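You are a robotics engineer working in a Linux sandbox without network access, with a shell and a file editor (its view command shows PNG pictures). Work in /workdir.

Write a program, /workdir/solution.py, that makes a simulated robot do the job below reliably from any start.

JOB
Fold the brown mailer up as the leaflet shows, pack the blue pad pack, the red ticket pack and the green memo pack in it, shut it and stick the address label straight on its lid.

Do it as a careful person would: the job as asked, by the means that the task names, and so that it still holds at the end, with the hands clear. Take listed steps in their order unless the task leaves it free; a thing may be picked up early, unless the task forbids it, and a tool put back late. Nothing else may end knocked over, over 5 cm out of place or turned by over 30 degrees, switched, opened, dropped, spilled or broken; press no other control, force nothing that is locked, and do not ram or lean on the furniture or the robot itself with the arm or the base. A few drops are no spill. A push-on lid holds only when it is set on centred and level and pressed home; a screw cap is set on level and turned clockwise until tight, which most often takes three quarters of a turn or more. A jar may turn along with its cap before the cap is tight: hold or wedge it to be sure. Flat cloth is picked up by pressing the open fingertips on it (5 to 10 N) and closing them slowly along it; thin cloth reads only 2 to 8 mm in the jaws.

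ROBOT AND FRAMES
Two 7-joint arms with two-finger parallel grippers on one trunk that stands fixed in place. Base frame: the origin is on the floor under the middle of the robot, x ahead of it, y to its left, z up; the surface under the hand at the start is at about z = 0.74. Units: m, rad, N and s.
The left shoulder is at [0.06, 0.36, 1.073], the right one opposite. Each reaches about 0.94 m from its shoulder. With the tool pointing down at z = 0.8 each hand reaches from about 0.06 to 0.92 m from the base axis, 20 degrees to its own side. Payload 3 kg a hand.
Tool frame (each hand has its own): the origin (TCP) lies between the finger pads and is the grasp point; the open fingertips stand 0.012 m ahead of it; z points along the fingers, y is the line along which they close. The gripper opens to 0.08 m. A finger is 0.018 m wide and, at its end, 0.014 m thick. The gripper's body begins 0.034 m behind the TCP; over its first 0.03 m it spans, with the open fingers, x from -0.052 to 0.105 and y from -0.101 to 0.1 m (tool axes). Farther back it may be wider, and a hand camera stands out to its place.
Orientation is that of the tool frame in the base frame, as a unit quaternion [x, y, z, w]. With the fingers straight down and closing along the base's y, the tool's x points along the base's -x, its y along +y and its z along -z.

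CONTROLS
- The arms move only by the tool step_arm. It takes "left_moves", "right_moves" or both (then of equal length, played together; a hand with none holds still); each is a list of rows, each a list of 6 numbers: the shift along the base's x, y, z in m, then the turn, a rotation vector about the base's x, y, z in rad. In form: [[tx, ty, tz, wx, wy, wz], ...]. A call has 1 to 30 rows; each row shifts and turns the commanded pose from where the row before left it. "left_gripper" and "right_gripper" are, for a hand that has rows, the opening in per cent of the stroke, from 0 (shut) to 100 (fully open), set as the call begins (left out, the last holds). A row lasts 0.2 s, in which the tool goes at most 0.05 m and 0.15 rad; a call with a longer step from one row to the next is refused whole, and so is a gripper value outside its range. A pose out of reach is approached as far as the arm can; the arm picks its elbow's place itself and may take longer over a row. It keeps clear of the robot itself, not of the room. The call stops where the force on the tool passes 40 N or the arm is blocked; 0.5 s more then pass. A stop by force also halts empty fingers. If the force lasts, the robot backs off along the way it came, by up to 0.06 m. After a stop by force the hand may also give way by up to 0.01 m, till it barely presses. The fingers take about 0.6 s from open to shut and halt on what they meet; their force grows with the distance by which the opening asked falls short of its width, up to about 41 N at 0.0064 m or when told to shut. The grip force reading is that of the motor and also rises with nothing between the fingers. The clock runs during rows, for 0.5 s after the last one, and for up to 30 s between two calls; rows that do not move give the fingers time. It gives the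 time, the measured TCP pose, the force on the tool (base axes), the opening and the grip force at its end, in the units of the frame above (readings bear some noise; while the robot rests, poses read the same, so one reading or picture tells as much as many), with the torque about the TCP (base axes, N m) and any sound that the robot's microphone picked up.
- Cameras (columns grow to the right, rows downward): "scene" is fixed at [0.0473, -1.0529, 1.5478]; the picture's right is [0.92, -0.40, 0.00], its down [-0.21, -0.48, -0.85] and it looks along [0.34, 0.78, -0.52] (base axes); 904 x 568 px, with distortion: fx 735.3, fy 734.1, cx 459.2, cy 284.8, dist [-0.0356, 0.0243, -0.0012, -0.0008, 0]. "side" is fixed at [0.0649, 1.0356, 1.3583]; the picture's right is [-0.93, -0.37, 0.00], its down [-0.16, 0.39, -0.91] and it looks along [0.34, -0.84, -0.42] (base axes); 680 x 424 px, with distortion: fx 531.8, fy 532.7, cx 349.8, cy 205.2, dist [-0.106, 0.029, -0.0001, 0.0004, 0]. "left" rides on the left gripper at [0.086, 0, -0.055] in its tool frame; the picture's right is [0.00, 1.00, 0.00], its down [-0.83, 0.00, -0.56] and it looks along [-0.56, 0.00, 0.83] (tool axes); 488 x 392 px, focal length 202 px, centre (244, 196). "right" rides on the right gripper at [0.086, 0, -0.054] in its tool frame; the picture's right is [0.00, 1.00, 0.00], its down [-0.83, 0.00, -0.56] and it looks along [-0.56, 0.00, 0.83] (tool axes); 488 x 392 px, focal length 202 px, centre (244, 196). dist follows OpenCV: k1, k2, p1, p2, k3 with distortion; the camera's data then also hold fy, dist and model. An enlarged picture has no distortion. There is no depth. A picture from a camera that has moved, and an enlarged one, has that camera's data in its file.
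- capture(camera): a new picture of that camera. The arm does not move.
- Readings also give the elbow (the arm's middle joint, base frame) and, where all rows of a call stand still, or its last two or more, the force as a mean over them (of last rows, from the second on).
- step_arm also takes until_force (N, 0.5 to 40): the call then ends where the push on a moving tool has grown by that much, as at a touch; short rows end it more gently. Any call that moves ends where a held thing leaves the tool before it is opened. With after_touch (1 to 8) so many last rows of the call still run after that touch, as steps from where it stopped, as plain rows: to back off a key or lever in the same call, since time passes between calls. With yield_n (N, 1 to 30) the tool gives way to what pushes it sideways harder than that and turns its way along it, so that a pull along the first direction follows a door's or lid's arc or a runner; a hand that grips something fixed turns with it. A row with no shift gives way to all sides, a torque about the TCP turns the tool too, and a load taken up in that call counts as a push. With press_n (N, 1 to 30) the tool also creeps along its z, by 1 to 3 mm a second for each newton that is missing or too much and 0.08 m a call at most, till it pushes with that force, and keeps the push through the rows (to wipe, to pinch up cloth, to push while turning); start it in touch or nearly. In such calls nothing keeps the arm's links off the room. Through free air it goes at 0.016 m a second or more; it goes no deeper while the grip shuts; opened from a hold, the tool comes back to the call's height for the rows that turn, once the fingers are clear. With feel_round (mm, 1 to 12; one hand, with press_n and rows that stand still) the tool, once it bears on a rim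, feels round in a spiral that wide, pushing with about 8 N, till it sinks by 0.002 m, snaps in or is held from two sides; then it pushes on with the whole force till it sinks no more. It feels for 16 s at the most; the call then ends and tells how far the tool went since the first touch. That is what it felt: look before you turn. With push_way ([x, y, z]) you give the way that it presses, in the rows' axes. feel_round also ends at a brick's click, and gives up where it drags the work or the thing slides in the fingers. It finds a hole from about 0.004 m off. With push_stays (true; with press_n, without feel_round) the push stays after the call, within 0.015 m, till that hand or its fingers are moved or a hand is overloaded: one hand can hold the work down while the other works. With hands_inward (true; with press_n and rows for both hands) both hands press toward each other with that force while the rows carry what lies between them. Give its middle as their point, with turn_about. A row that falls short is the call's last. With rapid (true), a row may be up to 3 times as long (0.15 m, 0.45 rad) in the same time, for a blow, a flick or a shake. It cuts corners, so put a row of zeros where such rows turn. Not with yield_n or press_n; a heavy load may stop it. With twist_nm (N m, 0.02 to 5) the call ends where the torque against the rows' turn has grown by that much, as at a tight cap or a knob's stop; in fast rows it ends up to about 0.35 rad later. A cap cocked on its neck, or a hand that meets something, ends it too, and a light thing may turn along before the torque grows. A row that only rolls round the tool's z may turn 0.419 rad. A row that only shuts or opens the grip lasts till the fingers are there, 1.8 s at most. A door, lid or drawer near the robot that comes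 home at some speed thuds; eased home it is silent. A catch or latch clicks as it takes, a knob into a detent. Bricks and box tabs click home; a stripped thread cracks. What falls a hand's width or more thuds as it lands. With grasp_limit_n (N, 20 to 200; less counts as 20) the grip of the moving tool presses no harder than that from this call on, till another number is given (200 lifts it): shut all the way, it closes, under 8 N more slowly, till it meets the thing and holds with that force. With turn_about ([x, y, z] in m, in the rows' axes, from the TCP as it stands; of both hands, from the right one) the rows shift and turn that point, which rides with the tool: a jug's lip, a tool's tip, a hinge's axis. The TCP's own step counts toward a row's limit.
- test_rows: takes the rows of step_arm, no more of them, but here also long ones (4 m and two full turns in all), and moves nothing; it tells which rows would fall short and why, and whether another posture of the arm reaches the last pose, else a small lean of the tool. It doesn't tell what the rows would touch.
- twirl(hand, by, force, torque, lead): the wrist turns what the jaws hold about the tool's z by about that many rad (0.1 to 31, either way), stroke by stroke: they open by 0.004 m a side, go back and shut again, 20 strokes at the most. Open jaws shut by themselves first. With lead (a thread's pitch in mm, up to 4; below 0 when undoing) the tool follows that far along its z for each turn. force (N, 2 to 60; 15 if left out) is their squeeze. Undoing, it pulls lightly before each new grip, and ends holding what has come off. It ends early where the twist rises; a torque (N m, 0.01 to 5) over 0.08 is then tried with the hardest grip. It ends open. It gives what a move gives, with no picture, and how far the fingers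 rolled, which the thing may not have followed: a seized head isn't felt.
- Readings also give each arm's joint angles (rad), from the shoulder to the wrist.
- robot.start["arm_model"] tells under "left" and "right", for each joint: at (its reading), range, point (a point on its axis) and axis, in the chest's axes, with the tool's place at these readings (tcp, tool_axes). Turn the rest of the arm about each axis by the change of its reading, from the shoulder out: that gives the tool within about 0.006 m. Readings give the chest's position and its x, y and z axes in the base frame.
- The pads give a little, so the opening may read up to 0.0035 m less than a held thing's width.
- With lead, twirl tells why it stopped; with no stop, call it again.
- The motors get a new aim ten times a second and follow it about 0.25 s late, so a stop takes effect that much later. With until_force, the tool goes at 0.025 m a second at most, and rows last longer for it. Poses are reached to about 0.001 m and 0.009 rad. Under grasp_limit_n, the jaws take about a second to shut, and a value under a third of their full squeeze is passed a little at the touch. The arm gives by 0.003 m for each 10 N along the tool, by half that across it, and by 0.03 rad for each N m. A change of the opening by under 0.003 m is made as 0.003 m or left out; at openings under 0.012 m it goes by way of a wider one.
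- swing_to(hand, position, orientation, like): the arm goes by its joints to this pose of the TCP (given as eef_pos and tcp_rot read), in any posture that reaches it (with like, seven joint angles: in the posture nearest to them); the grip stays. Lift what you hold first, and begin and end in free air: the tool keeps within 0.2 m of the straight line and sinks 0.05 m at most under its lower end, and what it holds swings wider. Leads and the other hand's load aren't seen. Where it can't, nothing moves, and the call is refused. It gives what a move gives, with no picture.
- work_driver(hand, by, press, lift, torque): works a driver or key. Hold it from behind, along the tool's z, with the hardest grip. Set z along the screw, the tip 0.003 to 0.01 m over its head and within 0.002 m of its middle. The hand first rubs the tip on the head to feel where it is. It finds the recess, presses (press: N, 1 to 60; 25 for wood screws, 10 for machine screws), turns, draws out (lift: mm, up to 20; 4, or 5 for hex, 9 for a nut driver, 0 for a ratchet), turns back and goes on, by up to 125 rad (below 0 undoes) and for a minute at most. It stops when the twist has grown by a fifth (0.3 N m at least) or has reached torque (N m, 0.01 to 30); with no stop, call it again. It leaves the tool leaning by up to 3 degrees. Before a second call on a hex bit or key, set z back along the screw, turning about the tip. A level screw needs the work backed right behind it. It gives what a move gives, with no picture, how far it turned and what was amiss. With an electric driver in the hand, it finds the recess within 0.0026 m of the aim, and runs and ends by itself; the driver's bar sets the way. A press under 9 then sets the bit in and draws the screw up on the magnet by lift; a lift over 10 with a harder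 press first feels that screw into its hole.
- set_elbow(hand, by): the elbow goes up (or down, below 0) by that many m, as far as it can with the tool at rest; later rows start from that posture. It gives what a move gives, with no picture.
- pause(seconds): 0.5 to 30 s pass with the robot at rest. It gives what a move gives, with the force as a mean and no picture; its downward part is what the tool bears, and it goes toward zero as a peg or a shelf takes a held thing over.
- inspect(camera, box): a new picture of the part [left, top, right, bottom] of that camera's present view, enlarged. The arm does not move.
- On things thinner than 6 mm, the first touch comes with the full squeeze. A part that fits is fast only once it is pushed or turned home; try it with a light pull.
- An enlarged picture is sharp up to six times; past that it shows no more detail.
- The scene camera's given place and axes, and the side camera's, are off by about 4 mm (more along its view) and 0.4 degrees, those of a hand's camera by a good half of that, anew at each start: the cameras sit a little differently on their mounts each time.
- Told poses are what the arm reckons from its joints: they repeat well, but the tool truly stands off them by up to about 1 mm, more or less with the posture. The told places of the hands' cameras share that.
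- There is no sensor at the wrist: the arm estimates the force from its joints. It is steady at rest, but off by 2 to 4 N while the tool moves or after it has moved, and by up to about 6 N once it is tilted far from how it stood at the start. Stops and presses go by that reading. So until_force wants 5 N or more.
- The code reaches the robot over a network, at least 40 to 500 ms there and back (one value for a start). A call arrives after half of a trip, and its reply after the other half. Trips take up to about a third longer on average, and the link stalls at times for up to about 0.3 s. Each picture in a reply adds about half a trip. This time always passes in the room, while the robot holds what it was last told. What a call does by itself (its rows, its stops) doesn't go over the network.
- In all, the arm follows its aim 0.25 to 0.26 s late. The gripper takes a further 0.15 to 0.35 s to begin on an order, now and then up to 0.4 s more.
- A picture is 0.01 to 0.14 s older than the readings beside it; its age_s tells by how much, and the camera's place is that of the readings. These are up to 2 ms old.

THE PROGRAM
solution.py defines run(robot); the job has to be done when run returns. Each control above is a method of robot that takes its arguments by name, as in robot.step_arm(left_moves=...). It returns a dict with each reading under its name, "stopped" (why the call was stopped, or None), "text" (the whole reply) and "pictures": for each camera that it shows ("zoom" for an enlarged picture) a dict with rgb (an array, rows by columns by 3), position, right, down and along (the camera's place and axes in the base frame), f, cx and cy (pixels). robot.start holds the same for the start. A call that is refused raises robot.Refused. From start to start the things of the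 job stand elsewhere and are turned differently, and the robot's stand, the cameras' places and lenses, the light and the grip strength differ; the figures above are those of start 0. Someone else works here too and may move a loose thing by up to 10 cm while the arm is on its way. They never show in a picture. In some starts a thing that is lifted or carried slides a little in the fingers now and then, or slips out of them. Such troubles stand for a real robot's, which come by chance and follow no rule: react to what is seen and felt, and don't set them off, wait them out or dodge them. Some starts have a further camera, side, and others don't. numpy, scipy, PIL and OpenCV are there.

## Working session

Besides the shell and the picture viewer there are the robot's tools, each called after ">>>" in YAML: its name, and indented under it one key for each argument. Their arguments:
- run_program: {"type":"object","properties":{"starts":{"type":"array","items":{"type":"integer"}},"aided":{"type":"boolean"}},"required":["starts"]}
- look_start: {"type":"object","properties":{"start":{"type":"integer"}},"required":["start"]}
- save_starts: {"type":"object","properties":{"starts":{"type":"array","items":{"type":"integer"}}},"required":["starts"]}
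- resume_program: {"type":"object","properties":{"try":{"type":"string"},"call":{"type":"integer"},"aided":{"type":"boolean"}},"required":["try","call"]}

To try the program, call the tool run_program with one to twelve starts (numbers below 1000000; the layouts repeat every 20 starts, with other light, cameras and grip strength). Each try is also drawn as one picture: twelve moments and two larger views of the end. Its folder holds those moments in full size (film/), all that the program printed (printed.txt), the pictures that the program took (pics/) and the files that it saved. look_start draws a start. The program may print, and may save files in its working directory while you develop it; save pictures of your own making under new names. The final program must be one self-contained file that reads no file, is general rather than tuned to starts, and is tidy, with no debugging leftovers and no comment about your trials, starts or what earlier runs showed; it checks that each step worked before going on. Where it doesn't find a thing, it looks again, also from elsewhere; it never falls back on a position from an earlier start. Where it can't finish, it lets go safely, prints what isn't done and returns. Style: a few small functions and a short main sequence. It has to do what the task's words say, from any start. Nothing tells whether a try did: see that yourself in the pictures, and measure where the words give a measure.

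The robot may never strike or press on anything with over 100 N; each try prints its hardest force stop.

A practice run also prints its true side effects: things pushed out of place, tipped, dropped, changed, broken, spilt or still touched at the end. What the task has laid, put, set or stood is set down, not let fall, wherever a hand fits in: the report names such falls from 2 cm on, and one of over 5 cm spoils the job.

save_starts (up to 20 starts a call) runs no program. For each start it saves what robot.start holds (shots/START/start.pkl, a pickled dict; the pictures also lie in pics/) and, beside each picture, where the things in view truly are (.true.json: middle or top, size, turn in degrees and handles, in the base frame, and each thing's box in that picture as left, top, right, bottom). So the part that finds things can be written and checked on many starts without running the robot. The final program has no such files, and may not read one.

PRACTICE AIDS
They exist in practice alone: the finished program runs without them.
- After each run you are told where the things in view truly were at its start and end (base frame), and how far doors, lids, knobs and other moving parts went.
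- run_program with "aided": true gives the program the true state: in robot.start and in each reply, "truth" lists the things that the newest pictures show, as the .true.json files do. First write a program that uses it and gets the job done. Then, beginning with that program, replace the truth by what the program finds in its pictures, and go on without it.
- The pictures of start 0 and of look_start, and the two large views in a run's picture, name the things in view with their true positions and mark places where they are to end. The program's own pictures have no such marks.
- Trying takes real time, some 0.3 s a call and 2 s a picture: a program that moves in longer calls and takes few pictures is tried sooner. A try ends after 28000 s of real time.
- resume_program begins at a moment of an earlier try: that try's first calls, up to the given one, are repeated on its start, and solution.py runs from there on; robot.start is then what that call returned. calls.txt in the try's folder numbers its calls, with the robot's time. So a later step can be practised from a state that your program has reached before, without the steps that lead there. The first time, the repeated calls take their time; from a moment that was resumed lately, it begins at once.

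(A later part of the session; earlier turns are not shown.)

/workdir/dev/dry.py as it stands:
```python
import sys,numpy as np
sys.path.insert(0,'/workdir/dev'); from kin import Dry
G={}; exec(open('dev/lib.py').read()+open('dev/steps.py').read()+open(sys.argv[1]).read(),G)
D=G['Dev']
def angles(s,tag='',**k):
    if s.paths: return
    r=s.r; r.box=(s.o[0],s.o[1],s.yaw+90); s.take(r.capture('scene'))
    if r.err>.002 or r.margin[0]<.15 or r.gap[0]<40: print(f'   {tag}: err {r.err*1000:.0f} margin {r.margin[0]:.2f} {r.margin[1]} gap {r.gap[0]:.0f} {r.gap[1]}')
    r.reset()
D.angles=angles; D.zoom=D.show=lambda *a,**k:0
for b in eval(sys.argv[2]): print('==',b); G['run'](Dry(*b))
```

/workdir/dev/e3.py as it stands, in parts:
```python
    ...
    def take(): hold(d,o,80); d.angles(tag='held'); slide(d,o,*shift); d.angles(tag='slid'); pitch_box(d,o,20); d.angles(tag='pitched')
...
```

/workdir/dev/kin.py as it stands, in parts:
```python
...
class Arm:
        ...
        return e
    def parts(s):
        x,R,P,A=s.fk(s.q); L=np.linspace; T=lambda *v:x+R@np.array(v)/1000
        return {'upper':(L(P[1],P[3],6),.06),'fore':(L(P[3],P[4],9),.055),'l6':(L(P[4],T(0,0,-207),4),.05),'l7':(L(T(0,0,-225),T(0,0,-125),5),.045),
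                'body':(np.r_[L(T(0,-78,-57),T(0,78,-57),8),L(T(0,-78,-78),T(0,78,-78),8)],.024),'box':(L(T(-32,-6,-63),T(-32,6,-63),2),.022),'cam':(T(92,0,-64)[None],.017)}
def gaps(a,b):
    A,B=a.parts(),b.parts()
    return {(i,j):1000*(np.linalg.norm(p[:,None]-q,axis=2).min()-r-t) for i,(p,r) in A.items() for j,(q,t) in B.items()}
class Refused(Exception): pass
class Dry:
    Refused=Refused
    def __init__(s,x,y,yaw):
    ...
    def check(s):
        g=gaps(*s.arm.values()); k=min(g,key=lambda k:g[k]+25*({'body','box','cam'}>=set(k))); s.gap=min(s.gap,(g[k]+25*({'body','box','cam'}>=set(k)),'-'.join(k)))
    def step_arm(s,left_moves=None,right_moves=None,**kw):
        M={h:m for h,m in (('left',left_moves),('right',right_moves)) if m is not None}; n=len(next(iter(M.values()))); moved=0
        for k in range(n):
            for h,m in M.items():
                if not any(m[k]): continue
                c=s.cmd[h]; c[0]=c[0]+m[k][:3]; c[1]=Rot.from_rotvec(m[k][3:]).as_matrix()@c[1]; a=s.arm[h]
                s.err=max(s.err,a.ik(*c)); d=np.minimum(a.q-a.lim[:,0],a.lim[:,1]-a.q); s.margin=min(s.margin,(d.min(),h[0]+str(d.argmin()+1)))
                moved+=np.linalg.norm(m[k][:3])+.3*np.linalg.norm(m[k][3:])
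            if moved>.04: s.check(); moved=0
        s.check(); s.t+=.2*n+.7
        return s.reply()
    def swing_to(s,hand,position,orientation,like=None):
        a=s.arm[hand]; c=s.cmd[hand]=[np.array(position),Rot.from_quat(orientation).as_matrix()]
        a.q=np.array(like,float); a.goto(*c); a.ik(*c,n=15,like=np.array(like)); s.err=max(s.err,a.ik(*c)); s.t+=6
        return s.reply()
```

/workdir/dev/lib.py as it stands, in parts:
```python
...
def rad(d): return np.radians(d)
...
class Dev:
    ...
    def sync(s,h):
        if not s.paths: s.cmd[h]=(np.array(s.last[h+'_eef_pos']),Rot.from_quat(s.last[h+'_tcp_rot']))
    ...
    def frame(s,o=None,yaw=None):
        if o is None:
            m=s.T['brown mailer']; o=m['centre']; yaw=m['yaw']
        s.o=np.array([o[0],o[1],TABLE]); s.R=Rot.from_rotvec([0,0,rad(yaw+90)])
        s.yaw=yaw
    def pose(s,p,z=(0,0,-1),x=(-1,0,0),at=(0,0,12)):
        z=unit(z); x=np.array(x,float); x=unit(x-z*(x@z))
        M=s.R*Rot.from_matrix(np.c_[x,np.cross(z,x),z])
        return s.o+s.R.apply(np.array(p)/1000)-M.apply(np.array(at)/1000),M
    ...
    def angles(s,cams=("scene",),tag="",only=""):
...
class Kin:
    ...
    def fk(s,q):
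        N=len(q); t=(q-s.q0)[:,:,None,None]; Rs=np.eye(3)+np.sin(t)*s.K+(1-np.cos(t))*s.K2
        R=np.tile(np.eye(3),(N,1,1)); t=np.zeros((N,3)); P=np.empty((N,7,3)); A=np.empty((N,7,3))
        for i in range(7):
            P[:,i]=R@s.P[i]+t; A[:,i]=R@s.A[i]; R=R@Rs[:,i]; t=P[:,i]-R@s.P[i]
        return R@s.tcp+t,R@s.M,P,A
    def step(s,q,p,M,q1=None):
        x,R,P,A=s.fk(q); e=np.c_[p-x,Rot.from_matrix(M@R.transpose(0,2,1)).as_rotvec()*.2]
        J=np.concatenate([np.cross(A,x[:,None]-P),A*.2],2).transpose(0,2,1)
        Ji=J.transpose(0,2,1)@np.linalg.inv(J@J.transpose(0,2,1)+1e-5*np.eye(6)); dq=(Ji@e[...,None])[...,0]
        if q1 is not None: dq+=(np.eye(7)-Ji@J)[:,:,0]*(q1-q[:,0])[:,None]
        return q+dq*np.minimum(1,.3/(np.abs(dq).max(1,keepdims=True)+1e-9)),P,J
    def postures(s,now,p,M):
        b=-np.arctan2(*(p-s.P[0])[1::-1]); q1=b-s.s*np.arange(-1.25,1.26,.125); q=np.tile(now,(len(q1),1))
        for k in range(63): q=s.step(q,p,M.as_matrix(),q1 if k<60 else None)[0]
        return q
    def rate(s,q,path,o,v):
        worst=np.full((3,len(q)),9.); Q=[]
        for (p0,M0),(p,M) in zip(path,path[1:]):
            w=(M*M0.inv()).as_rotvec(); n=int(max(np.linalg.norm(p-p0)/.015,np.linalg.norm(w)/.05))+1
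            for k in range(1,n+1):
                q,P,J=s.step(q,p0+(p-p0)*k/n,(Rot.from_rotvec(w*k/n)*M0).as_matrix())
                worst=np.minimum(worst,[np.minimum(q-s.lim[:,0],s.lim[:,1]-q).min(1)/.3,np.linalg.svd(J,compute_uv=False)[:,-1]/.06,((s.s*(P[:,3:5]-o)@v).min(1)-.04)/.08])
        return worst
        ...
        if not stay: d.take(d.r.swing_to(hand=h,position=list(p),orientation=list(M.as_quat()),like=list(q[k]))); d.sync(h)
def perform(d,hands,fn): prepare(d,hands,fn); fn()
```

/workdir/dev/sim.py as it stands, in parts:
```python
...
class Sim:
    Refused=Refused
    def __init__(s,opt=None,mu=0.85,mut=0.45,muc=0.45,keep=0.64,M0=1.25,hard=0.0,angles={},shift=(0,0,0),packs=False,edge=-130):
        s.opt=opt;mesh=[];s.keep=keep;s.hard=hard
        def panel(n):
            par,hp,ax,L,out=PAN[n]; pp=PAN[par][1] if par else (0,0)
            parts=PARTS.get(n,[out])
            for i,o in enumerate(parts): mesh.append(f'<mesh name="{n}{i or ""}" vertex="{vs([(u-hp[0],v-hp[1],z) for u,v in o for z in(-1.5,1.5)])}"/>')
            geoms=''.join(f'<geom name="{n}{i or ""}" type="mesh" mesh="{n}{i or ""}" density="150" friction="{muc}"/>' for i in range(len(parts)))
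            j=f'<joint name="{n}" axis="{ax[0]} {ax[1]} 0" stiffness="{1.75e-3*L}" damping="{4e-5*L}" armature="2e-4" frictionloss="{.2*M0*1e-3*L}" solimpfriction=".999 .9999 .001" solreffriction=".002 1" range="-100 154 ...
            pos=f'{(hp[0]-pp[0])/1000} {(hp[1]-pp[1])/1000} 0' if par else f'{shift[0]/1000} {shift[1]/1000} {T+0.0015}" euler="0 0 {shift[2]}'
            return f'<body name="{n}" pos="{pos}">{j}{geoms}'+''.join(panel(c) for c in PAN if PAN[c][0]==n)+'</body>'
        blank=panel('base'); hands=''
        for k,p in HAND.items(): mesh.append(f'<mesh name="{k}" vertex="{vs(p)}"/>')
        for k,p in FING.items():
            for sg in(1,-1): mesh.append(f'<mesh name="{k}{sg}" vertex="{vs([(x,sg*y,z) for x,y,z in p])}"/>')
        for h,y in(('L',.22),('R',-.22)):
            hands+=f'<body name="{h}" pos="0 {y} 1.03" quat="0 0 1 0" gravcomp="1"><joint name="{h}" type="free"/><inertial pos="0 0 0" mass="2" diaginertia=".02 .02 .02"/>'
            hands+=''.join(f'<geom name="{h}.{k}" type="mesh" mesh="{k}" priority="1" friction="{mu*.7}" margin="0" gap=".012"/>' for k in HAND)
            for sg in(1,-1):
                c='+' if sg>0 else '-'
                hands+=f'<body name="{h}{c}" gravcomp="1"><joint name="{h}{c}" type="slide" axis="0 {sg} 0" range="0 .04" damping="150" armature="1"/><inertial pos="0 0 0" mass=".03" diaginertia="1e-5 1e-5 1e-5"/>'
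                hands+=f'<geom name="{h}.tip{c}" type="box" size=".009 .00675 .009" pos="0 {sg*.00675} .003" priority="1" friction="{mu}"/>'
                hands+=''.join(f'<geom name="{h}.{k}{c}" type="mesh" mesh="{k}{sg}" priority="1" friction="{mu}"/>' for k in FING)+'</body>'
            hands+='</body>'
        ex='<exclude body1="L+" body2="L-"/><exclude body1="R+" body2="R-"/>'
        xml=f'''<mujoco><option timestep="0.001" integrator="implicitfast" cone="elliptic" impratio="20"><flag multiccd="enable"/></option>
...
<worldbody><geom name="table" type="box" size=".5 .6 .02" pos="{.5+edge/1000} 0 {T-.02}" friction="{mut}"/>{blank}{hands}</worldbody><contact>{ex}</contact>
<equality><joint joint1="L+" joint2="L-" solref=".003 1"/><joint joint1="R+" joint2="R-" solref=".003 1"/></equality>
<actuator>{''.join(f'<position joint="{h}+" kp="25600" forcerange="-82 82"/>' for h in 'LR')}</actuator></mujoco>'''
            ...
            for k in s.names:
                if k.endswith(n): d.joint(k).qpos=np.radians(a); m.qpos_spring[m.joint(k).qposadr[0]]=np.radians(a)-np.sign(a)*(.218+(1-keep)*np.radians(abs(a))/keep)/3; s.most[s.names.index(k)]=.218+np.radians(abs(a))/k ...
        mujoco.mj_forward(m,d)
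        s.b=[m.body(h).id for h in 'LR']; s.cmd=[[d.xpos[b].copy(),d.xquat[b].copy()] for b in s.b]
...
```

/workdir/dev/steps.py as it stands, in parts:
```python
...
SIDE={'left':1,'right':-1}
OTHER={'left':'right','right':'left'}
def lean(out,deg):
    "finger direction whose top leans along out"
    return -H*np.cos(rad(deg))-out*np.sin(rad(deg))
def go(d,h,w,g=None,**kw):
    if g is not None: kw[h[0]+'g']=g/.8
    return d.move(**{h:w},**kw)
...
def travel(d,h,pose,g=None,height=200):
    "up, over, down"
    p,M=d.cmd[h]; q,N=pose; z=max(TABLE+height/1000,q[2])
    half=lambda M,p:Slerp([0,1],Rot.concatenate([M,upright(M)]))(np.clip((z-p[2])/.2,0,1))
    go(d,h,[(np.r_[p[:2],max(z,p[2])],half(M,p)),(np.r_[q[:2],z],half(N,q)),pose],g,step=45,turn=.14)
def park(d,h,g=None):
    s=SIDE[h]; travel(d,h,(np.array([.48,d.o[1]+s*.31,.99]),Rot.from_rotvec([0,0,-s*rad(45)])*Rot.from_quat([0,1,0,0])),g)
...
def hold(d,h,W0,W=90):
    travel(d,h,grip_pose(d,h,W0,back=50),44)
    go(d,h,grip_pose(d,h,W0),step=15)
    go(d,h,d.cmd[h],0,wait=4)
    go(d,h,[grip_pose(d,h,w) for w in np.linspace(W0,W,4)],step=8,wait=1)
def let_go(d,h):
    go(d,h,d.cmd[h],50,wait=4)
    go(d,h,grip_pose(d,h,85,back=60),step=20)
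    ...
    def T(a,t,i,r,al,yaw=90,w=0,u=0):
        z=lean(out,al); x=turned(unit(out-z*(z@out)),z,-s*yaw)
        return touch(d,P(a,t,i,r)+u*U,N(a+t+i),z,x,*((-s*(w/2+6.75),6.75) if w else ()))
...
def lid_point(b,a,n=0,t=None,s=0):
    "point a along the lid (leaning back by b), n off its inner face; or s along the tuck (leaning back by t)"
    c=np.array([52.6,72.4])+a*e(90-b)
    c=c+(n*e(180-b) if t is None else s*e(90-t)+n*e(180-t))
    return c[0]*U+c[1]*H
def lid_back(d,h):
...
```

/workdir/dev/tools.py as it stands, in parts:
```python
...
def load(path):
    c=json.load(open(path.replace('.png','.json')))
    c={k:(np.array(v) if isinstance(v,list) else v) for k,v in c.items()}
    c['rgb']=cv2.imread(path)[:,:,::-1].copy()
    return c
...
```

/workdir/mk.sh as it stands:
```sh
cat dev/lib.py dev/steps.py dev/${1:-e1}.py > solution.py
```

```bash
cd /workdir && cat > dev/e1.py <<'E'
def run(robot):
    import re
    d=Dev(robot); d.frame((.45,0),-90); rng=np.random.default_rng(1); data=[]
    def ori(s):
        a=rng.uniform(0,2*np.pi); t=rad(rng.uniform(0,35))
        return Rot.from_rotvec(np.array([np.cos(a),np.sin(a),0])*t)*Rot.from_rotvec([0,0,-s*rad(rng.uniform(-40,110))])*Rot.from_quat([0,1,0,0])
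    def swing(h,p,M):
        K=d.kin[h]; q=K.postures(K.q0,p,M); ok=(np.minimum(q-K.lim[:,0],K.lim[:,1]-q).min(1)>.15)&(np.linalg.norm(K.fk(q)[0]-p,axis=1)<.002)
        if not ok.any(): return False
        try: d.take(robot.swing_to(hand=h,position=list(p),orientation=list(M.as_quat()),like=list(q[rng.choice(np.flatnonzero(ok))]))); d.sync(h); return True
        except robot.Refused as x: return False
    for k in range(22):
        swing('right',np.array([rng.uniform(.35,.55),-.3,rng.uniform(.95,1.1)]),ori(-1))
        swing('left',np.array([rng.uniform(.35,.55),rng.uniform(.05,.15),rng.uniform(.92,1.05)]),ori(1))
        for j in range(7):
            goal=d.cmd['left'][0]+rng.uniform(-1,1,3)*(.15,.05,.15)+(0,.08,.04); step=(goal-d.cmd['right'][0])/30
            r=robot.test_rows(right_moves=[list(step)+[0,0,0]]*30)
            if k==0 and j<2: print(r['text'][:700])
            data.append((d.last['left_joint angles'],d.last['right_joint angles'],d.cmd['right'][0],d.cmd['right'][1].as_matrix(),step,r['text'][:600]))
    pickle.dump(data,open('meet.pkl','wb'))
E
sh mk.sh e1
```

```text
(no output)
```

>>> run_program:
  starts: [18]
  aided: true

```text
start 18: the program ran to its end; ended at 151 s after 195 calls; force stops 0; side effects: none; picture: runs/044_start18/film.png
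truly, at the start (base frame, m): brown mailer middle [0.395, -0.028, 0.741], turned -95.0 degrees; blue pad pack middle [0.601, 0.227, 0.748], turned -161.0 degrees; brown mailer inside top [0.399, -0.029, 0.743], turned -95.0 degrees; red ticket pack middle [0.578, 0.139, 0.748], turned 178.0 degrees; green memo pack middle [0.365, 0.236, 0.748], turned -151.0 degrees; address label middle [0.562, -0.269, 0.816], turned -122.0 degrees; label feeder middle [0.606, -0.298, 0.777], turned -122.0 degrees; brown mailer right lid wing middle [0.558, -0.14, 0.741], turned to 0.0 degrees (shut 90.0, open 0.0); brown mailer right back ear middle [0.472, -0.138, 0.741], turned to 0.0 degrees (shut 90.0, open 0.0); brown mailer tuck flap middle [0.648, -0.049, 0.741], turned to -0.0 degrees (shut 90.0, open 0.0); brown mailer lid middle [0.567, -0.043, 0.741], turned to -0.0 degrees (shut 90.0, open 0.0); brown mailer left inner wall middle [0.411, 0.167, 0.741], turned to -0.0 degrees (shut 90.0, open 0.0); brown mailer back wall middle [0.482, -0.036, 0.741], turned to -0.0 degrees (shut 90.0, open 0.0); brown mailer left wall top middle [0.408, 0.129, 0.741], turned to -0.0 degrees (shut 90.0, open 0.0); brown mailer right wall top middle [0.382, -0.186, 0.741], turned to -0.0 degrees (shut 90.0, open 0.0); brown mailer right outer wall middle [0.385, -0.147, 0.741], turned to -0.0 degrees (shut 90.0, open 0.0)
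truly, at the end (base frame, m): brown mailer middle [0.395, -0.028, 0.741], turned -95.0 degrees; blue pad pack middle [0.601, 0.227, 0.748], turned -161.0 degrees; brown mailer inside top [0.399, -0.029, 0.743], turned -95.0 degrees; red ticket pack middle [0.578, 0.139, 0.748], turned 178.0 degrees; green memo pack middle [0.365, 0.236, 0.748], turned -151.0 degrees; address label middle [0.562, -0.269, 0.816], turned -122.0 degrees; label feeder middle [0.606, -0.298, 0.777], turned -122.0 degrees; brown mailer left outer wall middle [0.405, 0.09, 0.741], turned to -0.0 degrees (shut 90.0, open 0.0); brown mailer left wall top middle [0.408, 0.129, 0.741], turned to -0.0 degrees (shut 90.0, open 0.0); brown mailer left inner wall middle [0.411, 0.167, 0.741], turned to -0.0 degrees (shut 90.0, open 0.0); brown mailer left front ear middle [0.318, 0.081, 0.741], turned to -0.0 degrees (shut 90.0, open 0.0); brown mailer left back ear middle [0.489, 0.067, 0.741], turned to 0.0 degrees (shut 90.0, open 0.0); brown mailer front wall middle [0.309, -0.021, 0.741], turned to -0.0 degrees (shut 90.0, open 0.0); brown mailer back wall middle [0.482, -0.036, 0.741], turned to -0.0 degrees (shut 90.0, open 0.0); brown mailer right inner wall middle [0.379, -0.224, 0.741], turned to -0.0 degrees (shut 90.0, open 0.0); brown mailer left lid wing middle [0.574, 0.055, 0.741], turned to 0.0 degrees (shut 90.0, open 0.0)
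truly, parts that move: brown mailer right lid wing turns from 90 (shut) to 0 (open) degrees: 0 at the start, 0 to 0 on the way, 0 at the end; brown mailer right back ear turns from 90 (shut) to 0 (open) degrees: 0 at the start, 0 to 0 on the way, 0 at the end; brown mailer tuck flap turns from 90 (shut) to 0 (open) degrees: -0 at the start, -0 to -0 on the way, -0 at the end; brown mailer lid turns from 90 (shut) to 0 (open) degrees: -0 at the start, -0 to -0 on the way, -0 at the end; brown mailer left inner wall turns from 90 (shut) to 0 (open) degrees: -0 at the start, -0 to -0 on the way, -0 at the end; brown mailer back wall turns from 90 (shut) to 0 (open) degrees: -0 at the start, -0 to -0 on the way, -0 at the end; brown mailer left wall top turns from 90 (shut) to 0 (open) degrees: -0 at the start, -0 to -0 on the way, -0 at the end; brown mailer right wall top turns from 90 (shut) to 0 (open) degrees: -0 at the start, -0 to -0 on the way, -0 at the end
right hand would fall short: row 13, 14, 15, 16, 17, 18, 19, 20, 21, 22, 23, 24, 25, 26, 27, 28, 29, 30 (row 13: the arm would meet the other arm; short by 0.017 m and 0.0 rad; no clear posture reaches the last pose from here; it does with the tool turned by [-0.332, -0.419, 0.0] rad about the base axes)
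right hand would fall short: row 14, 15, 16, 17, 18, 19, 20, 21, 22, 23, 24, 25, 26, 27, 28, 29, 30 (row 14: the arm would meet the other arm; short by 0.015 m and 0.0 rad; no clear posture reaches the last pose from here)
```

```bash
cd /workdir && cat > dev/meet.py <<'E'
import pickle,re,sys,numpy as np,glob
sys.path.insert(0,'dev'); from kin import Arm
D=pickle.load(open(glob.glob('runs/044*/**/meet.pkl',recursive=True)[0],'rb'))
L,R=Arm('left'),Arm('right'); hit=[];free=[]
def pts(a):
    x,M,P,A=a.fk(a.q); return np.array([P[0],P[2],P[3],P[4],P[6],x-M[:,2]*.207,x])
for ql,qr,p,M,st,txt in D:
    m=re.search(r'\(row (\d+): ([^;]*); short by ([\d.]+) m and ([\d.]+)',txt)
    L.q=np.array(ql); R.q=np.array(qr); n=30 if not m else int(m[1])-1
    for k in range(1,n+1): R.ik(p+st*k,M); free.append((pts(L),pts(R)))
    if m and 'other arm' in m[2]:
        R.ik(p+st*(n+1)-st/np.linalg.norm(st)*float(m[3]),M); hit.append((pts(L),pts(R)))
pickle.dump((hit,free),open('dev/meet.pk','wb'))
print(len(hit),len(free))
def sd(a,b,c,d):
    t=np.linspace(0,1,25)[:,None]; X=np.linalg.norm((a+(b-a)*t)[:,None]-(c+(d-c)*t),axis=2); i=np.unravel_index(X.argmin(),X.shape); return X.min(),i[0]/24,i[1]/24
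S={'up':(0,2),'fo':(2,3),'l6':(3,5),'l7':(5,6)}
for l,r in hit[::2]:
    o=sorted((sd(l[a],l[b],r[c],r[d]),i,j) for i,(a,b) in S.items() for j,(c,d) in S.items())
    print(' | '.join(f'{i}-{j} {x[0]*1000:.0f} {x[1]:.1f} {x[2]:.1f}' for x,i,j in o[:2]))
E
python dev/meet.py
```

```text
145 2695
l7-l7 145 0.0 0.5 | l6-l7 145 1.0 0.5
l7-l7 153 0.0 0.7 | l6-l7 153 1.0 0.7
l7-l7 149 0.0 0.8 | l6-l7 149 1.0 0.8
l7-l7 151 0.0 0.7 | l6-l7 151 1.0 0.7
l7-l7 86 0.8 1.0 | l6-l7 107 1.0 0.3
l7-l7 107 0.5 1.0 | l6-l7 122 1.0 0.5
l7-l7 105 1.0 0.9 | l7-l6 132 0.2 0.8
l7-l7 89 1.0 1.0 | l7-l6 96 0.0 1.0
l7-l7 108 1.0 1.0 | l6-l7 115 1.0 0.1
l7-l7 140 0.8 1.0 | l6-l7 145 1.0 0.2
l6-l7 171 0.0 0.0 | l6-l6 171 0.0 1.0
l6-l7 181 0.0 0.0 | l6-l6 181 0.0 1.0
l6-l7 182 0.0 0.0 | l6-l6 182 0.0 1.0
l6-l7 177 0.0 0.0 | l6-l6 177 0.0 1.0
l7-l7 129 0.2 0.4 | l6-l7 132 1.0 0.2
l7-l7 134 0.0 0.6 | l6-l7 134 1.0 0.6
l7-l7 145 0.0 0.8 | l6-l7 145 1.0 0.8
l7-l7 99 1.0 1.0 | l7-l6 164 0.2 1.0
l7-l7 106 1.0 1.0 | l7-l6 139 0.2 0.7
l7-l7 98 0.8 1.0 | l6-l7 150 0.8 0.3
l7-l7 107 1.0 1.0 | l6-l7 166 0.6 0.2
l7-l7 143 0.0 0.0 | l7-l6 143 0.0 1.0
l7-l7 143 0.0 0.3 | l6-l7 143 1.0 0.3
l7-l7 106 0.4 0.0 | l7-l6 106 0.4 1.0
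l7-l7 61 1.0 1.0 | l7-l6 150 0.2 1.0
l7-l7 96 1.0 0.8 | l7-l6 164 0.5 1.0
l7-l7 93 1.0 0.9 | l7-l6 169 0.5 1.0
l7-l7 100 1.0 0.6 | l7-l6 125 0.6 0.8
l7-l7 84 1.0 0.8 | l7-l6 171 0.7 1.0
l7-l7 83 0.4 1.0 | l6-l7 117 1.0 1.0
l7-l7 166 0.7 1.0 | l6-l7 169 0.0 0.8
l7-l7 117 1.0 1.0 | l6-l7 162 0.0 0.4
l7-l7 110 1.0 0.8 | l6-l6 153 0.0 0.7
l7-l7 112 1.0 1.0 | l6-l7 207 0.2 0.5
l7-l7 149 0.0 0.5 | l6-l7 149 1.0 0.5
l7-l7 138 0.0 0.3 | l6-l7 138 1.0 0.3
l7-l7 142 0.0 0.4 | l6-l7 142 1.0 0.4
l7-l7 120 0.5 1.0 | l6-l7 141 1.0 0.7
l7-l7 148 0.8 1.0 | l6-l7 151 1.0 0.2
l7-l7 164 0.8 1.0 | l6-l7 165 1.0 0.2
l7-l7 147 0.8 1.0 | l6-l7 149 1.0 0.2
l7-l7 137 0.1 0.0 | l7-l6 137 0.1 1.0
l7-l7 81 0.9 1.0 | l6-l7 114 1.0 0.2
l7-l7 93 0.0 0.2 | l6-l7 93 1.0 0.2
l7-l7 97 0.1 0.0 | l7-l6 97 0.1 1.0
l7-l7 145 0.3 0.0 | l7-l6 145 0.3 1.0
l7-l7 143 0.4 0.0 | l7-l6 143 0.4 1.0
l7-l7 84 0.4 1.0 | l6-l7 110 1.0 0.8
l7-l7 80 1.0 1.0 | l7-fo 95 0.0 0.8
l7-l7 99 0.0 0.0 | l7-l6 99 0.0 1.0
l7-l7 96 0.0 0.5 | l6-l7 96 1.0 0.5
l7-l7 77 0.5 1.0 | l6-l7 109 1.0 0.8
l7-l7 120 0.9 1.0 | l7-fo 125 0.0 0.9
l7-l7 83 0.6 1.0 | l6-l7 114 1.0 0.5
l7-fo 165 0.0 0.9 | l6-fo 165 1.0 0.9
l7-fo 162 0.0 1.0 | l6-fo 162 1.0 1.0
l7-l6 138 0.0 0.0 | l6-l6 138 1.0 0.0
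l7-l6 134 0.0 0.0 | l6-l6 134 1.0 0.0
l7-l7 137 0.0 0.0 | l6-l7 137 1.0 0.0
l7-l7 135 0.0 0.4 | l6-l7 135 1.0 0.4
l7-l7 120 0.0 0.0 | l6-l7 120 1.0 0.0
l7-l6 128 0.0 0.0 | l7-fo 128 0.0 1.0
l7-l7 148 0.1 0.6 | l6-l7 149 1.0 0.5
l6-l7 174 0.0 0.1 | fo-l7 174 1.0 0.1
l7-l7 179 1.0 0.6 | l7-l6 186 0.5 1.0
l7-l7 148 1.0 0.6 | l7-l6 151 0.4 1.0
l6-l7 175 0.0 0.0 | l6-l6 175 0.0 1.0
l7-l7 112 1.0 1.0 | fo-l7 126 0.8 0.0
fo-l7 136 0.5 0.0 | fo-l6 136 0.5 1.0
l7-l6 98 0.3 1.0 | l7-l7 98 0.3 0.0
l7-l7 97 1.0 1.0 | l7-l6 100 0.0 1.0
l7-l7 142 1.0 0.8 | l7-l6 144 0.2 1.0
l7-l7 94 0.0 0.0 | l6-l7 94 1.0 0.0
```

```bash
cd /workdir && cat > dev/meet.py <<'E'
import pickle,re,sys,numpy as np,glob,itertools
sys.path.insert(0,'dev'); from kin import Arm
D=pickle.load(open(glob.glob('runs/044*/**/meet.pkl',recursive=True)[0],'rb'))
L,R=Arm('left'),Arm('right'); pairs=[]
for ql,qr,p,M,st,txt in D:
    m=re.search(r'\(row (\d+): ([^;]*); short by ([\d.]+) m and ([\d.]+)',txt)
    L.q=np.array(ql); R.q=np.array(qr); n=30 if not m else int(m[1])-1
    for k in range(1,n+1): R.ik(p+st*k,M)
    if m and 'other arm' in m[2] and n:
        a=R.fk(R.q); R.ik(p+st*(n+1),M); pairs.append((L.fk(L.q),a,R.fk(R.q)))
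def balls(f,sg,ang):
    x,M,P,A=f; T=lambda *v:x+M@np.array(v)/1000; y=A[5]*sg; w=P[4]; u=(P[3]-w)/np.linalg.norm(P[3]-w); c,s=np.cos(ang),np.sin(ang)
    B=[('fo',w+.03*y,.05),('fo',w+.082*y,.05),('fo',w+.09*y+.08*u,.03),('fo',w+.06*y+.16*u,.04),('fo',w+.22*u,.055),('fo',w+.3*u,.06),('el',P[3],.07),('l6',w,.052)]
    B+=[('l7',T(0,0,z),.046) for z in(-245,-210,-175,-140)]+[('pi',T(r*c,r*s,-125),.026) for r in (40,65)]
    B+=[('ha',T(0,y,z),.025) for y in(-78,-40,0,40,78) for z in(-90,-57)]+[('cam',T(92,0,-64),.02),('box',T(-32,0,-63),.024),('fi',T(0,45,-10),.02),('fi',T(0,-45,-10),.02)]
    return [b[0] for b in B],np.array([b[1] for b in B]),np.array([b[2] for b in B])
def gap(a,b,skip):
    X=np.linalg.norm(a[1][:,None]-b[1],axis=2)-a[2][:,None]-b[2]
    if skip: H=np.array([n in skip for n in a[0]]); X[np.outer(H,H)]=9
    i,j=np.unravel_index(X.argmin(),X.shape); return X.min()*1000,a[0][i]+'-'+b[0][j]
res=[]
for sl,sr,ang,skip in itertools.product((1,-1),(1,-1),range(0,360,45),((),('ha','cam','box','fi'))):
    g=np.array([[gap(balls(l,sl,np.radians(ang)),balls(r,sr,np.radians(ang)),skip)[0] for r in (a,b)] for l,a,b in pairs]).mean(1)
    res.append((g.std(),g.mean(),sl,sr,ang,skip))
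for r in sorted(res)[:5]: print(r)
_,_,sl,sr,ang,skip=min(res); import collections; C=collections.defaultdict(list)
for l,a,b in pairs:
    g=[gap(balls(l,sl,np.radians(ang)),balls(r,sr,np.radians(ang)),skip) for r in(a,b)]; C['-'.join(sorted(g[1][1].split('-')))].append((round(g[0][0]),round(g[1][0])))
for k,v in C.items(): print(k,len(v),'free min',min(x[0] for x in v),'hit max',max(x[1] for x in v),'mean',np.mean(v).round())
E
python dev/meet.py
```

```text
(np.float64(11.245030554822277), np.float64(-0.6363234493264713), -1, -1, 0, ('ha', 'cam', 'box', 'fi'))
(np.float64(11.686757713716773), np.float64(-1.156469104601545), -1, -1, 45, ('ha', 'cam', 'box', 'fi'))
(np.float64(11.801237637840044), np.float64(-1.6360200599609396), -1, -1, 315, ('ha', 'cam', 'box', 'fi'))
(np.float64(12.860183382762926), np.float64(-3.6158766440317494), -1, -1, 90, ('ha', 'cam', 'box', 'fi'))
(np.float64(14.043827227655909), np.float64(-4.6978702064129845), -1, -1, 270, ('ha', 'cam', 'box', 'fi'))
ha-l7 62 free min -34 hit max 29 mean -3.0
fo-ha 10 free min 0 hit max 14 mean 5.0
l7-l7 11 free min -8 hit max 8 mean -1.0
fo-l7 33 free min -8 hit max 21 mean 1.0
fo-l6 6 free min -13 hit max -3 mean -10.0
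box-l7 6 free min -4 hit max 3 mean -2.0
fi-l7 2 free min 9 hit max 4 mean 6.0
ha-l6 2 free min -11 hit max -8 mean -10.0
l6-l7 6 free min 12 hit max 35 mean 23.0
box-fo 2 free min 7 hit max 12 mean 6.0
l7-pi 1 free min -14 hit max -17 mean -16.0
cam-l7 3 free min -4 hit max 3 mean 0.0
ha-pi 1 free min -11 hit max -28 mean -20.0
```

```bash
cd /workdir && cat > dev/meet2.py <<'E'
exec(open('dev/meet.py').read().split('def balls')[0])
from scipy.optimize import least_squares
def frames(fs): return [np.array([f[i] for f in fs]) for i in range(4)]
FL,FA,FB=[frames([p[k] for p in pairs]) for k in range(3)]
def balls(F,t):
    x,M,P,A=F; T=lambda *v:x+M@np.array(v)/1000; y=-A[:,5]; w=P[:,4]; u=P[:,3]-w; u/=np.linalg.norm(u,axis=1)[:,None]
    top=T(0,0,-207)
    B=[(w+t[0]/1000*y,t[1]),(w+.06*y+.12*u,45),(w+.22*u,58),(P[:,3],70),(w,t[2]),((w+top)/2+M[:,:,2]*t[3]/1000,t[4])]
    B+=[(T(0,0,t[5]),t[6]),(T(0,0,-185),t[7]),(T(0,0,-135),t[8]),(T(t[9],t[10],t[11]),t[12])]
    B+=[(T(0,y*t[13],z),t[14]) for y in(-1,0,1) for z in(t[15],-57)]+[(T(92,0,-64),20),(T(-32,0,-63),24),(T(0,0,-10),40)]
    return np.stack([b[0] for b in B],1),np.array([b[1] for b in B])/1000
def gap(a,b):
    X=np.linalg.norm(a[0][:,:,None]-b[0][:,None],axis=3)-a[1][:,None]-b[1]; X[:,10:,10:]=9
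    return X.min((1,2))*1000
best=[]
for px,py in ((60,0),(45,45),(45,-45),(-60,0),(-45,45),(-45,-45),(0,60),(0,-60)):
    t0=np.array([82,50,52,0,48,-245,46,46,46,px,py,-125,28,78,25,-90.])
    f=lambda t:np.r_[(gap(balls(FL,t),balls(FA,t))+gap(balls(FL,t),balls(FB,t)))/2,(t-t0)*.15]
    r=least_squares(f,t0,loss='soft_l1',f_scale=6); best.append((r.cost,r.x,f(r.x)[:len(pairs)]))
for c,t,e in sorted(best,key=lambda b:b[0])[:3]: print(round(c),t.round(),e.std().round(1),np.percentile(e,[0,5,95,100]).round())
E
python dev/meet2.py
```

```text
2614 [  75.   58.   38.   10.   39. -253.   45.   47.   36.    9.  155. -177.
   -8.   83.   22.  -80.] 7.8 [-25. -12.  12.  34.]
3121 [  74.   55.   51.   -2.   43. -247.   47.   48.   15.  -53.  -31. -103.
   -2.   86.   20. -101.] 9.7 [-23. -11.  23.  38.]
3132 [  76.   54.   53.   -8.   45. -248.   47.   47.   13.  -64.    1.  -97.
    6.   84.   21. -104.] 9.5 [-24. -11.  17.  36.]
```

```bash
cd /workdir && python - <<'E'
s=open('dev/lib.py').read()
a=s.index("    def rate(s,q,path,o,v):"); b=s.index("def perform")
s=s[:a]+'''    def balls(s,q):
        x,R,P,A=s.fk(q); w=P[:,4]; u=(P[:,3]-w)/.395
        return np.concatenate([np.stack([w-.075*A[:,5],w-.06*A[:,5]+.12*u,w+.22*u,P[:,3],w],1),x[:,None]+(R@HANDB.T).transpose(0,2,1)],1)
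    def rate(s,q,path,room):
        worst=np.full((3,len(q)),9.); Q=[]
        for (p0,M0),(p,M) in zip(path,path[1:]):
            w=(M*M0.inv()).as_rotvec(); n=int(max(np.linalg.norm(p-p0)/.015,np.linalg.norm(w)/.05))+1
            for k in range(1,n+1):
                q,P,J=s.step(q,p0+(p-p0)*k/n,(Rot.from_rotvec(w*k/n)*M0).as_matrix())
                worst=np.minimum(worst,[np.minimum(q-s.lim[:,0],s.lim[:,1]-q).min(1)/.3,np.linalg.svd(J,compute_uv=False)[:,-1]/.06,room(s.balls(q))])
        return worst
HANDB=np.array([(0,0,-250),(0,0,-185),(0,0,-135)]+[(0,y,z) for y in(-84,-30,30,84) for z in(-85,-57)]+[(92,0,-64),(-32,0,-63)])/1000
RADII=np.array([56,45,58,70,50,46,47,42]+[22]*8+[20,24])/1000
def gaps(a,b): return np.linalg.norm(a[:,:,None]-b[:,None],axis=3)-RADII[:,None]-RADII
def prepare(d,hands,fn,holder=False):
    "rehearse fn, then put each of the hands in the posture that suits it best"
    keep=(dict(d.cmd),d.o,d.R); d.paths={h:[d.cmd[h]] for h in SIDE}; fn(); paths=d.paths; d.paths=None; d.cmd,d.o,d.R=keep
    if d.sim: return
    for h in hands.split():
        K=d.kin[h]; p,M=d.cmd[h]; now=np.array(d.last[h+'_joint angles']); q=np.r_[K.postures(now,p,M),now[None]]
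        other=d.kin[OTHER[h]].balls(np.array([d.last[OTHER[h]+'_joint angles']]))
        if holder: room=lambda B:((K.s*(B[:,:5]-d.o)@d.R.apply(V))-RADII[:5]).min(1)/.12
        else: room=lambda B:(np.minimum(gaps(B,other)[:,:5].min((1,2)),gaps(B,other)[:,:,:5].min((1,2)))-.01)/.06
        W=K.rate(q,paths[h],room); sc=np.minimum(W.min(0),1)+.05*np.minimum(W,2).mean(0)
        rob=np.minimum(sc[1:-2],np.minimum(sc[:-3],sc[2:-1])); k=rob.argmax()+1
        stay=sc[-1]>min(rob.max(),1)-.05 and rob[np.abs(q[1:-2]-now).max(1).argmin()]>min(rob.max(),1)-.15
        print('  plan',h,''.join('.' if x<0 else str(min(9,int(x*10))) for x in sc),'stay' if stay else k,np.array2string(W[:,-1 if stay else k],precision=2))
        if not stay: d.take(d.r.swing_to(hand=h,position=list(p),orientation=list(M.as_quat()),like=list(q[k]))); d.sync(h)
def perform(d,hands,fn,**k): prepare(d,hands,fn,**k); fn()
'''
open('dev/lib.py','w').write(s)
s=open('dev/kin.py').read()
a=s.index("    def parts(s):"); b=s.index("class Refused")
s=s[:a]+'''    def parts(s):
        x,R,P,A=s.fk(s.q); w=P[4]; u=(P[3]-w)/.395
        return np.r_[[w-.075*A[5],w-.06*A[5]+.12*u,w+.22*u,P[3],w],x+HANDB@R.T]
HANDB=np.array([(0,0,-250),(0,0,-185),(0,0,-135)]+[(0,y,z) for y in(-84,-30,30,84) for z in(-85,-57)]+[(92,0,-64),(-32,0,-63)])/1000
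RADII=np.array([56,45,58,70,50,46,47,42]+[22]*8+[20,24])/1000
NAMES='bulge fore fore elbow wrist l7 l7 l7'.split()+['body']*8+['cam','box']
def gaps(a,b):
    X=(np.linalg.norm(a.parts()[:,None]-b.parts(),axis=2)-RADII[:,None]-RADII)*1000; X[8:,8:]+=15
    i,j=np.unravel_index(X.argmin(),X.shape); return X.min(),NAMES[i]+'-'+NAMES[j]
'''+s[b:]
a=s.index("        g=gaps(*s.arm"); b=s.index("    def step_arm")
s=s[:a]+"        s.gap=min(s.gap,gaps(*s.arm.values()))\n"+s[b:]
open('dev/kin.py','w').write(s)
s=open('dev/dry.py').read().replace("r.gap[0]<40","r.gap[0]<30"); open('dev/dry.py','w').write(s)
E
cat > dev/e1.py <<'E'
def run(robot):
    d=Dev(robot); d.frame(); park(d,'left'); park(d,'right')
    for o in SIDE:
        h=OTHER[o]
        perform(d,o,lambda:hold(d,o,89),holder=True); d.angles(tag='held')
        perform(d,h,lambda:(lid_back(d,h),park(d,h)))
        let_go(d,o); park(d,o)
E
python dev/dry.py dev/e1.py "[(.452,.048,0),(.45,-.03,0)]"
```

```text
== (0.452, 0.048, 0)
  plan left 6641.................. 1 [0.57 0.7  0.66]
  plan right .499984999999999999999 stay [1.59 1.42 2.28]
  plan right .144435677666555544445 8 [1.45 0.68 0.78]
  plan left 5.1123567899999994001. 14 [1.49 1.27 1.39]
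== (0.45, -0.03, 0)
  plan left 4............011110... 15 [1.38 0.63 0.13]
  plan right 49966999999999999993.9 stay [1.48 1.23 1.29]
  plan right 0325555443333333330143 5 [1.12 0.56 0.56]
  plan left ..23456899999999971109 14 [1.56 1.39 1.54]
```

```bash
cd /workdir && cat > dev/e1.py <<'E'
def run(robot):
    d=Dev(robot); d.frame((.452,.048),-90)
    perform(d,'left',lambda:hold(d,'left',89),holder=True)
    perform(d,'right',lambda:(lid_back(d,'right'),park(d,'right')))
    d.angles(cams=('scene','side','left'))
E
sh mk.sh e1
```

```text
(no output)
```

>>> resume_program:
  try: "042_start18"
  call: 245
  aided: true

```text
start 18: the program ran to its end; ended at 542 s after 30 calls; force stops 0; side effects: mailer front is still touched; picture: runs/045_start18/film.png
truly, at the start (base frame, m): brown mailer middle [0.395, -0.028, 0.741], turned -95.0 degrees; blue pad pack middle [0.601, 0.227, 0.748], turned -161.0 degrees; brown mailer inside top [0.399, -0.029, 0.743], turned -95.0 degrees; red ticket pack middle [0.578, 0.139, 0.748], turned 178.0 degrees; green memo pack middle [0.365, 0.236, 0.748], turned -151.0 degrees; address label middle [0.562, -0.269, 0.816], turned -122.0 degrees; label feeder middle [0.606, -0.298, 0.777], turned -122.0 degrees; brown mailer right lid wing middle [0.558, -0.14, 0.741], turned to 0.0 degrees (shut 90.0, open 0.0); brown mailer right back ear middle [0.472, -0.138, 0.741], turned to 0.0 degrees (shut 90.0, open 0.0); brown mailer tuck flap middle [0.648, -0.049, 0.741], turned to -0.0 degrees (shut 90.0, open 0.0); brown mailer lid middle [0.567, -0.043, 0.741], turned to -0.0 degrees (shut 90.0, open 0.0); brown mailer left inner wall middle [0.411, 0.167, 0.741], turned to -0.0 degrees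 (shut 90.0, open 0.0); brown mailer back wall middle [0.482, -0.036, 0.741], turned to -0.0 degrees (shut 90.0, open 0.0); brown mailer left wall top middle [0.408, 0.129, 0.741], turned to -0.0 degrees (shut 90.0, open 0.0); brown mailer right wall top middle [0.382, -0.186, 0.741], turned to -0.0 degrees (shut 90.0, open 0.0); brown mailer right outer wall middle [0.385, -0.147, 0.741], turned to -0.0 degrees (shut 90.0, open 0.0)
truly, at the end (base frame, m): brown mailer middle [0.452, 0.048, 0.742], turned -90.0 degrees; blue pad pack middle [0.601, 0.227, 0.748], turned -161.0 degrees; red ticket pack middle [0.58, 0.125, 0.748], turned 176.0 degrees; green memo pack middle [0.362, 0.241, 0.748], turned -156.0 degrees; address label middle [0.565, -0.267, 0.815], turned -124.0 degrees; brown mailer left front ear middle [0.423, 0.128, 0.776], turned to 89.5 degrees (shut 90.0, open 0.0); brown mailer left wall top middle [0.452, 0.128, 0.813], turned to 82.2 degrees (shut 90.0, open 0.0); brown mailer left inner wall middle [0.452, 0.124, 0.779], turned to 97.2 degrees (shut 90.0, open 0.0); brown mailer left outer wall middle [0.452, 0.132, 0.777], turned to 89.7 degrees (shut 90.0, open 0.0); brown mailer front wall middle [0.4, 0.048, 0.777], turned to 89.9 degrees (shut 90.0, open 0.0); brown mailer left back ear middle [0.481, 0.128, 0.776], turned to 89.5 degrees (shut 90.0, open 0.0); brown mailer back wall middle [0.504, 0.048, 0.777], turned to 89.6 degrees (shut 90.0, open 0.0); brown mailer right inner wall middle [0.452, -0.028, 0.779], turned to 94.0 degrees (shut 90.0, open 0.0); brown mailer right wall top middle [0.452, -0.032, 0.813], turned to 85.4 degrees (shut 90.0, open 0.0); brown mailer left lid wing middle [0.546, 0.146, 0.839], turned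 to -0.9 degrees (shut 90.0, open 0.0); brown mailer right outer wall middle [0.452, -0.035, 0.777], turned to 89.6 degrees (shut 90.0, open 0.0)
truly, parts that move: brown mailer right lid wing turns from 90 (shut) to 0 (open) degrees: 0 at the start, -1.4 to 0 on the way, -1.4 at the end; brown mailer right back ear turns from 90 (shut) to 0 (open) degrees: 0 at the start, 0 to 89.5 on the way, 89.5 at the end; brown mailer tuck flap turns from 90 (shut) to 0 (open) degrees: -0 at the start, -0 to 113.6 on the way, 59.8 at the end; brown mailer lid turns from 90 (shut) to 0 (open) degrees: -0 at the start, -102.3 to -0 on the way, -56.9 at the end; brown mailer left inner wall turns from 90 (shut) to 0 (open) degrees: -0 at the start, -0 to 97.2 on the way, 97.2 at the end; brown mailer back wall turns from 90 (shut) to 0 (open) degrees: -0 at the start, -0 to 89.6 on the way, 89.6 at the end; brown mailer left wall top turns from 90 (shut) to 0 (open) degrees: -0 at the start, -0 to 82.2 on the way, 82.2 at the end; brown mailer right wall top turns from 90 (shut) to 0 (open) degrees: -0 at the start, -0 to 85.4 on the way, 85.4 at the end
  plan left 6641.................. 1 [0.57 0.7  0.66]
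  plan right .399983999999999999999 stay [1.59 1.42 2.35]
[521.5] pinched: R tip[ 56.3 -25.4 218.2] err[ 0.1 -0.3 -0. ] 0.5d F[ 0.2 -0.3  0.2] w2.9
[524.0] x: R tip[114.2 -25.1 198.6] err[0.6 0.  3.8] 0.3d F[-0.1 -3.   6.2] w2.9
 lid 40 @1,0,2,0d t0 back=86 lid=-33 tuck=40 | 
[526.7] x: R tip[141.4 -25.  154.9] err[0.5 0.1 2.7] 0.3d F[ 1.4 -0.2  3.8] w2.9
 lid 70 @0,0,2,0d t0 back=88 lid=-66 tuck=75 | 
[529.1] x: R tip[145.5 -25.5 119.1] err[ 0.3 -0.4  1.3] 0.3d F[ 2.1 -1.8  2.6] w2.9
 lid 90 @0,0,2,0d t0 back=89 lid=-88 tuck=98 | 
[531.5] x: R tip[141.3 -25.5  94.9] err[ 0.1 -0.4  1.4] 0.3d F[ 0.3 -0.8  3. ] w2.9
 lid 104 @0,0,2,0d t0 back=89 lid=-102 tuck=114 | 
 lid off @0,0,2,0d t0 back=90 lid=-57 tuck=60 | 
  @0,0,2,0d t0 back=90 front=90 linner=97 louter=90 ltop=82 lid=-57 rfe=90 rinner=94 router=90 rtop=85 |
```

```bash
cd /workdir && python - <<'E'
s=open('dev/sim.py').read()
s=s.replace("packs=False,edge=-130):","packs=False,edge=-130,formed=False):")
s=s.replace("""        ex='<exclude""","""        eq=''
        if formed:
            lock={'outer wall':89.7,'wall top':84,'inner wall':96.3}; angles={**lock,'ear':89.6,'front wall':89.5,'back wall':89.5,**angles}
            eq=''.join(f'<joint joint1="{n} {k}" polycoef="{np.radians(a)} 0 0 0 0" solref=".003 1" solimp=".999 .9999 .001"/>' for n in('left','right') for k,a in lock.items())
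        if packs: blank+=''.join(f'<body pos="0 0 {T+.0112+.0162*i}"><joint type="free"/><geom name="pack{i}" type="box" size="{w/2000} {l/2000} .008" mass="{packs}" friction=".5"/></body>' for i,(l,w) in enumerate(((120,52),(100,50),(85,55))))
        ex='<exclude""")
s=s.replace('<equality><joint joint1="L+"','<equality>{eq}<joint joint1="L+"')
s=s.replace('range="-100 154.5"','range="-150 {170 if "wing" in n or "ear" in n else 154.5}"')
s=s.replace("+np.radians(abs(a))/keep\n","+np.radians(abs(a))/keep\n")
open('dev/sim.py','w').write(s)
E
cat >> dev/steps.py <<'E'
def wing(d,h):
    s=SIDE[h]; out=s*V
    def F(f,b,al,r=45,a=58):
        c=r*e(f)+1.5*e(f-90)
        return d.pose(lid_point(b,a,c[1])+(72+c[0])*out,lean(out,al),-out,(9,0,12))
    travel(d,h,F(-12,57,55,80),0,height=220)
    go(d,h,F(-25,57,55),step=15); d.angles(tag='under')
    for ks in (((-10,52,55),(5,45,55),(20,40,55)),((35,38,55),(50,40,52),(65,44,46)),((80,50,38),(95,57,30),(110,64,22)),((125,72,15),(140,80,8)),((150,86,5),(158,92,5))):
        go(d,h,[F(*k) for k in ks],step=8,wait=1); d.angles(tag=f'wing {ks[-1][0]}',only='back lid tuck lwing rwing')
    go(d,h,[F(*k) for k in ((140,80,8),(120,68,15),(100,60,25),(75,57,35))]+[F(65,57,35,110)],step=20); d.angles(tag='wing off',only='back lid tuck lwing rwing')
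E
cat > dev/e1.py <<'E'
SIM=dict(formed=True,angles={'lid':-57,'tuck flap':60})
def run(robot):
    d=Dev(robot); d.frame(); park(d,'left'); park(d,'right'); d.angles(tag='start')
    hold(d,'left',89); d.view=dict(views=((180,0),(90,0)),centre=(60,-30,110),scale=.7)
    wing(d,'right')
E
python dev/sim.py dev/e1.py 2>&1 | cut -c1-230
```

```text
== 
 start @0,0,2,0d t0 back=90 front=90 lbe=90 lfe=90 linner=96 louter=90 ltop=84 lid=-57 rbe=90 rfe=90 rinner=96 router=90 rtop=84 tuck=60 | lbackear>louter:1 lfrontear>louter:1 rbackear>router:1 rfrontear>router:1
 under @-0,1,2,0d t0 back=87 front=90 lbe=90 lfe=90 linner=96 louter=90 ltop=84 lid=-52 rbe=90 rfe=90 rinner=96 router=90 rtop=84 tuck=60 | L.tip>front:21 R.shank>rlidwing:2 R.tip>rlidwing:4 lbackear>louter:1 lfrontear>louter:1 rb
 wing 20 @-0,-2,6,0d t3 back=91 lid=-31 rwing=11 tuck=60 | L.tip>front:21 R.shank>rlidwing:2 R.tip>rlidwing:2 back>lwalltop:1 back>rwalltop:1 front>lwalltop:1 front>rwalltop:1 lbackear>louter:1 lfrontear>louter:1 rbackear>router:1
 wing 65 @-0,-2,8,0d t4 back=91 lid=-20 rwing=32 tuck=60 | L.tip>front:23 R.shank>rlidwing:8 R.tip>rlidwing:8 back>lwalltop:1 back>rwalltop:1 front>lwalltop:2 front>rwalltop:2 lbackear>louter:0 lfrontear>louter:1 rbackear>router:0
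 wing 110 @3,0,8,3d t5 back=91 lid=-20 rwing=56 tuck=60 | L.tip>front:27 R.mount>rlidwing:7 R.shank>rlidwing:2 R.tip>rlidwing:6 back>lwalltop:2 back>rwalltop:2 front>lwalltop:1 front>rwalltop:1 lbackear>louter:1 lfrontear>louter:1
 wing 140 @8,13,2,10d t0 back=91 lid=-23 rwing=85 tuck=60 | L.tip>front:40 R.body>rlidwing:7 R.body>tuckflap:4 R.mount>rlidwing:14 R.tip>rlidwing:12 back>lwalltop:3 back>rwalltop:3 front>lwalltop:3 front>rwalltop:3 lbackear>louter
  STOPPED force over 40
 wing 158 @8,13,2,10d t1 back=90 lid=-23 rwing=84 tuck=59 | L.tip>front:41 R.body>rlidwing:24 R.body>tuckflap:20 R.mount>rlidwing:10 R.tip>rlidwing:6 back>lwalltop:1 back>rwalltop:1 front>lwalltop:3 front>rwalltop:3 lbackear>loute
 wing off @-0,-3,7,0d t4 back=88 lid=-29 rwing=46 tuck=59 | L.tip>front:40 R.body>rlidwing:7 R.body>tuckflap:7 R.mount>rlidwing:8 R.tip>rlidwing:12 back>lwalltop:2 back>rwalltop:2 front>lwalltop:4 front>rwalltop:4 lbackear>louter:
took 6
```

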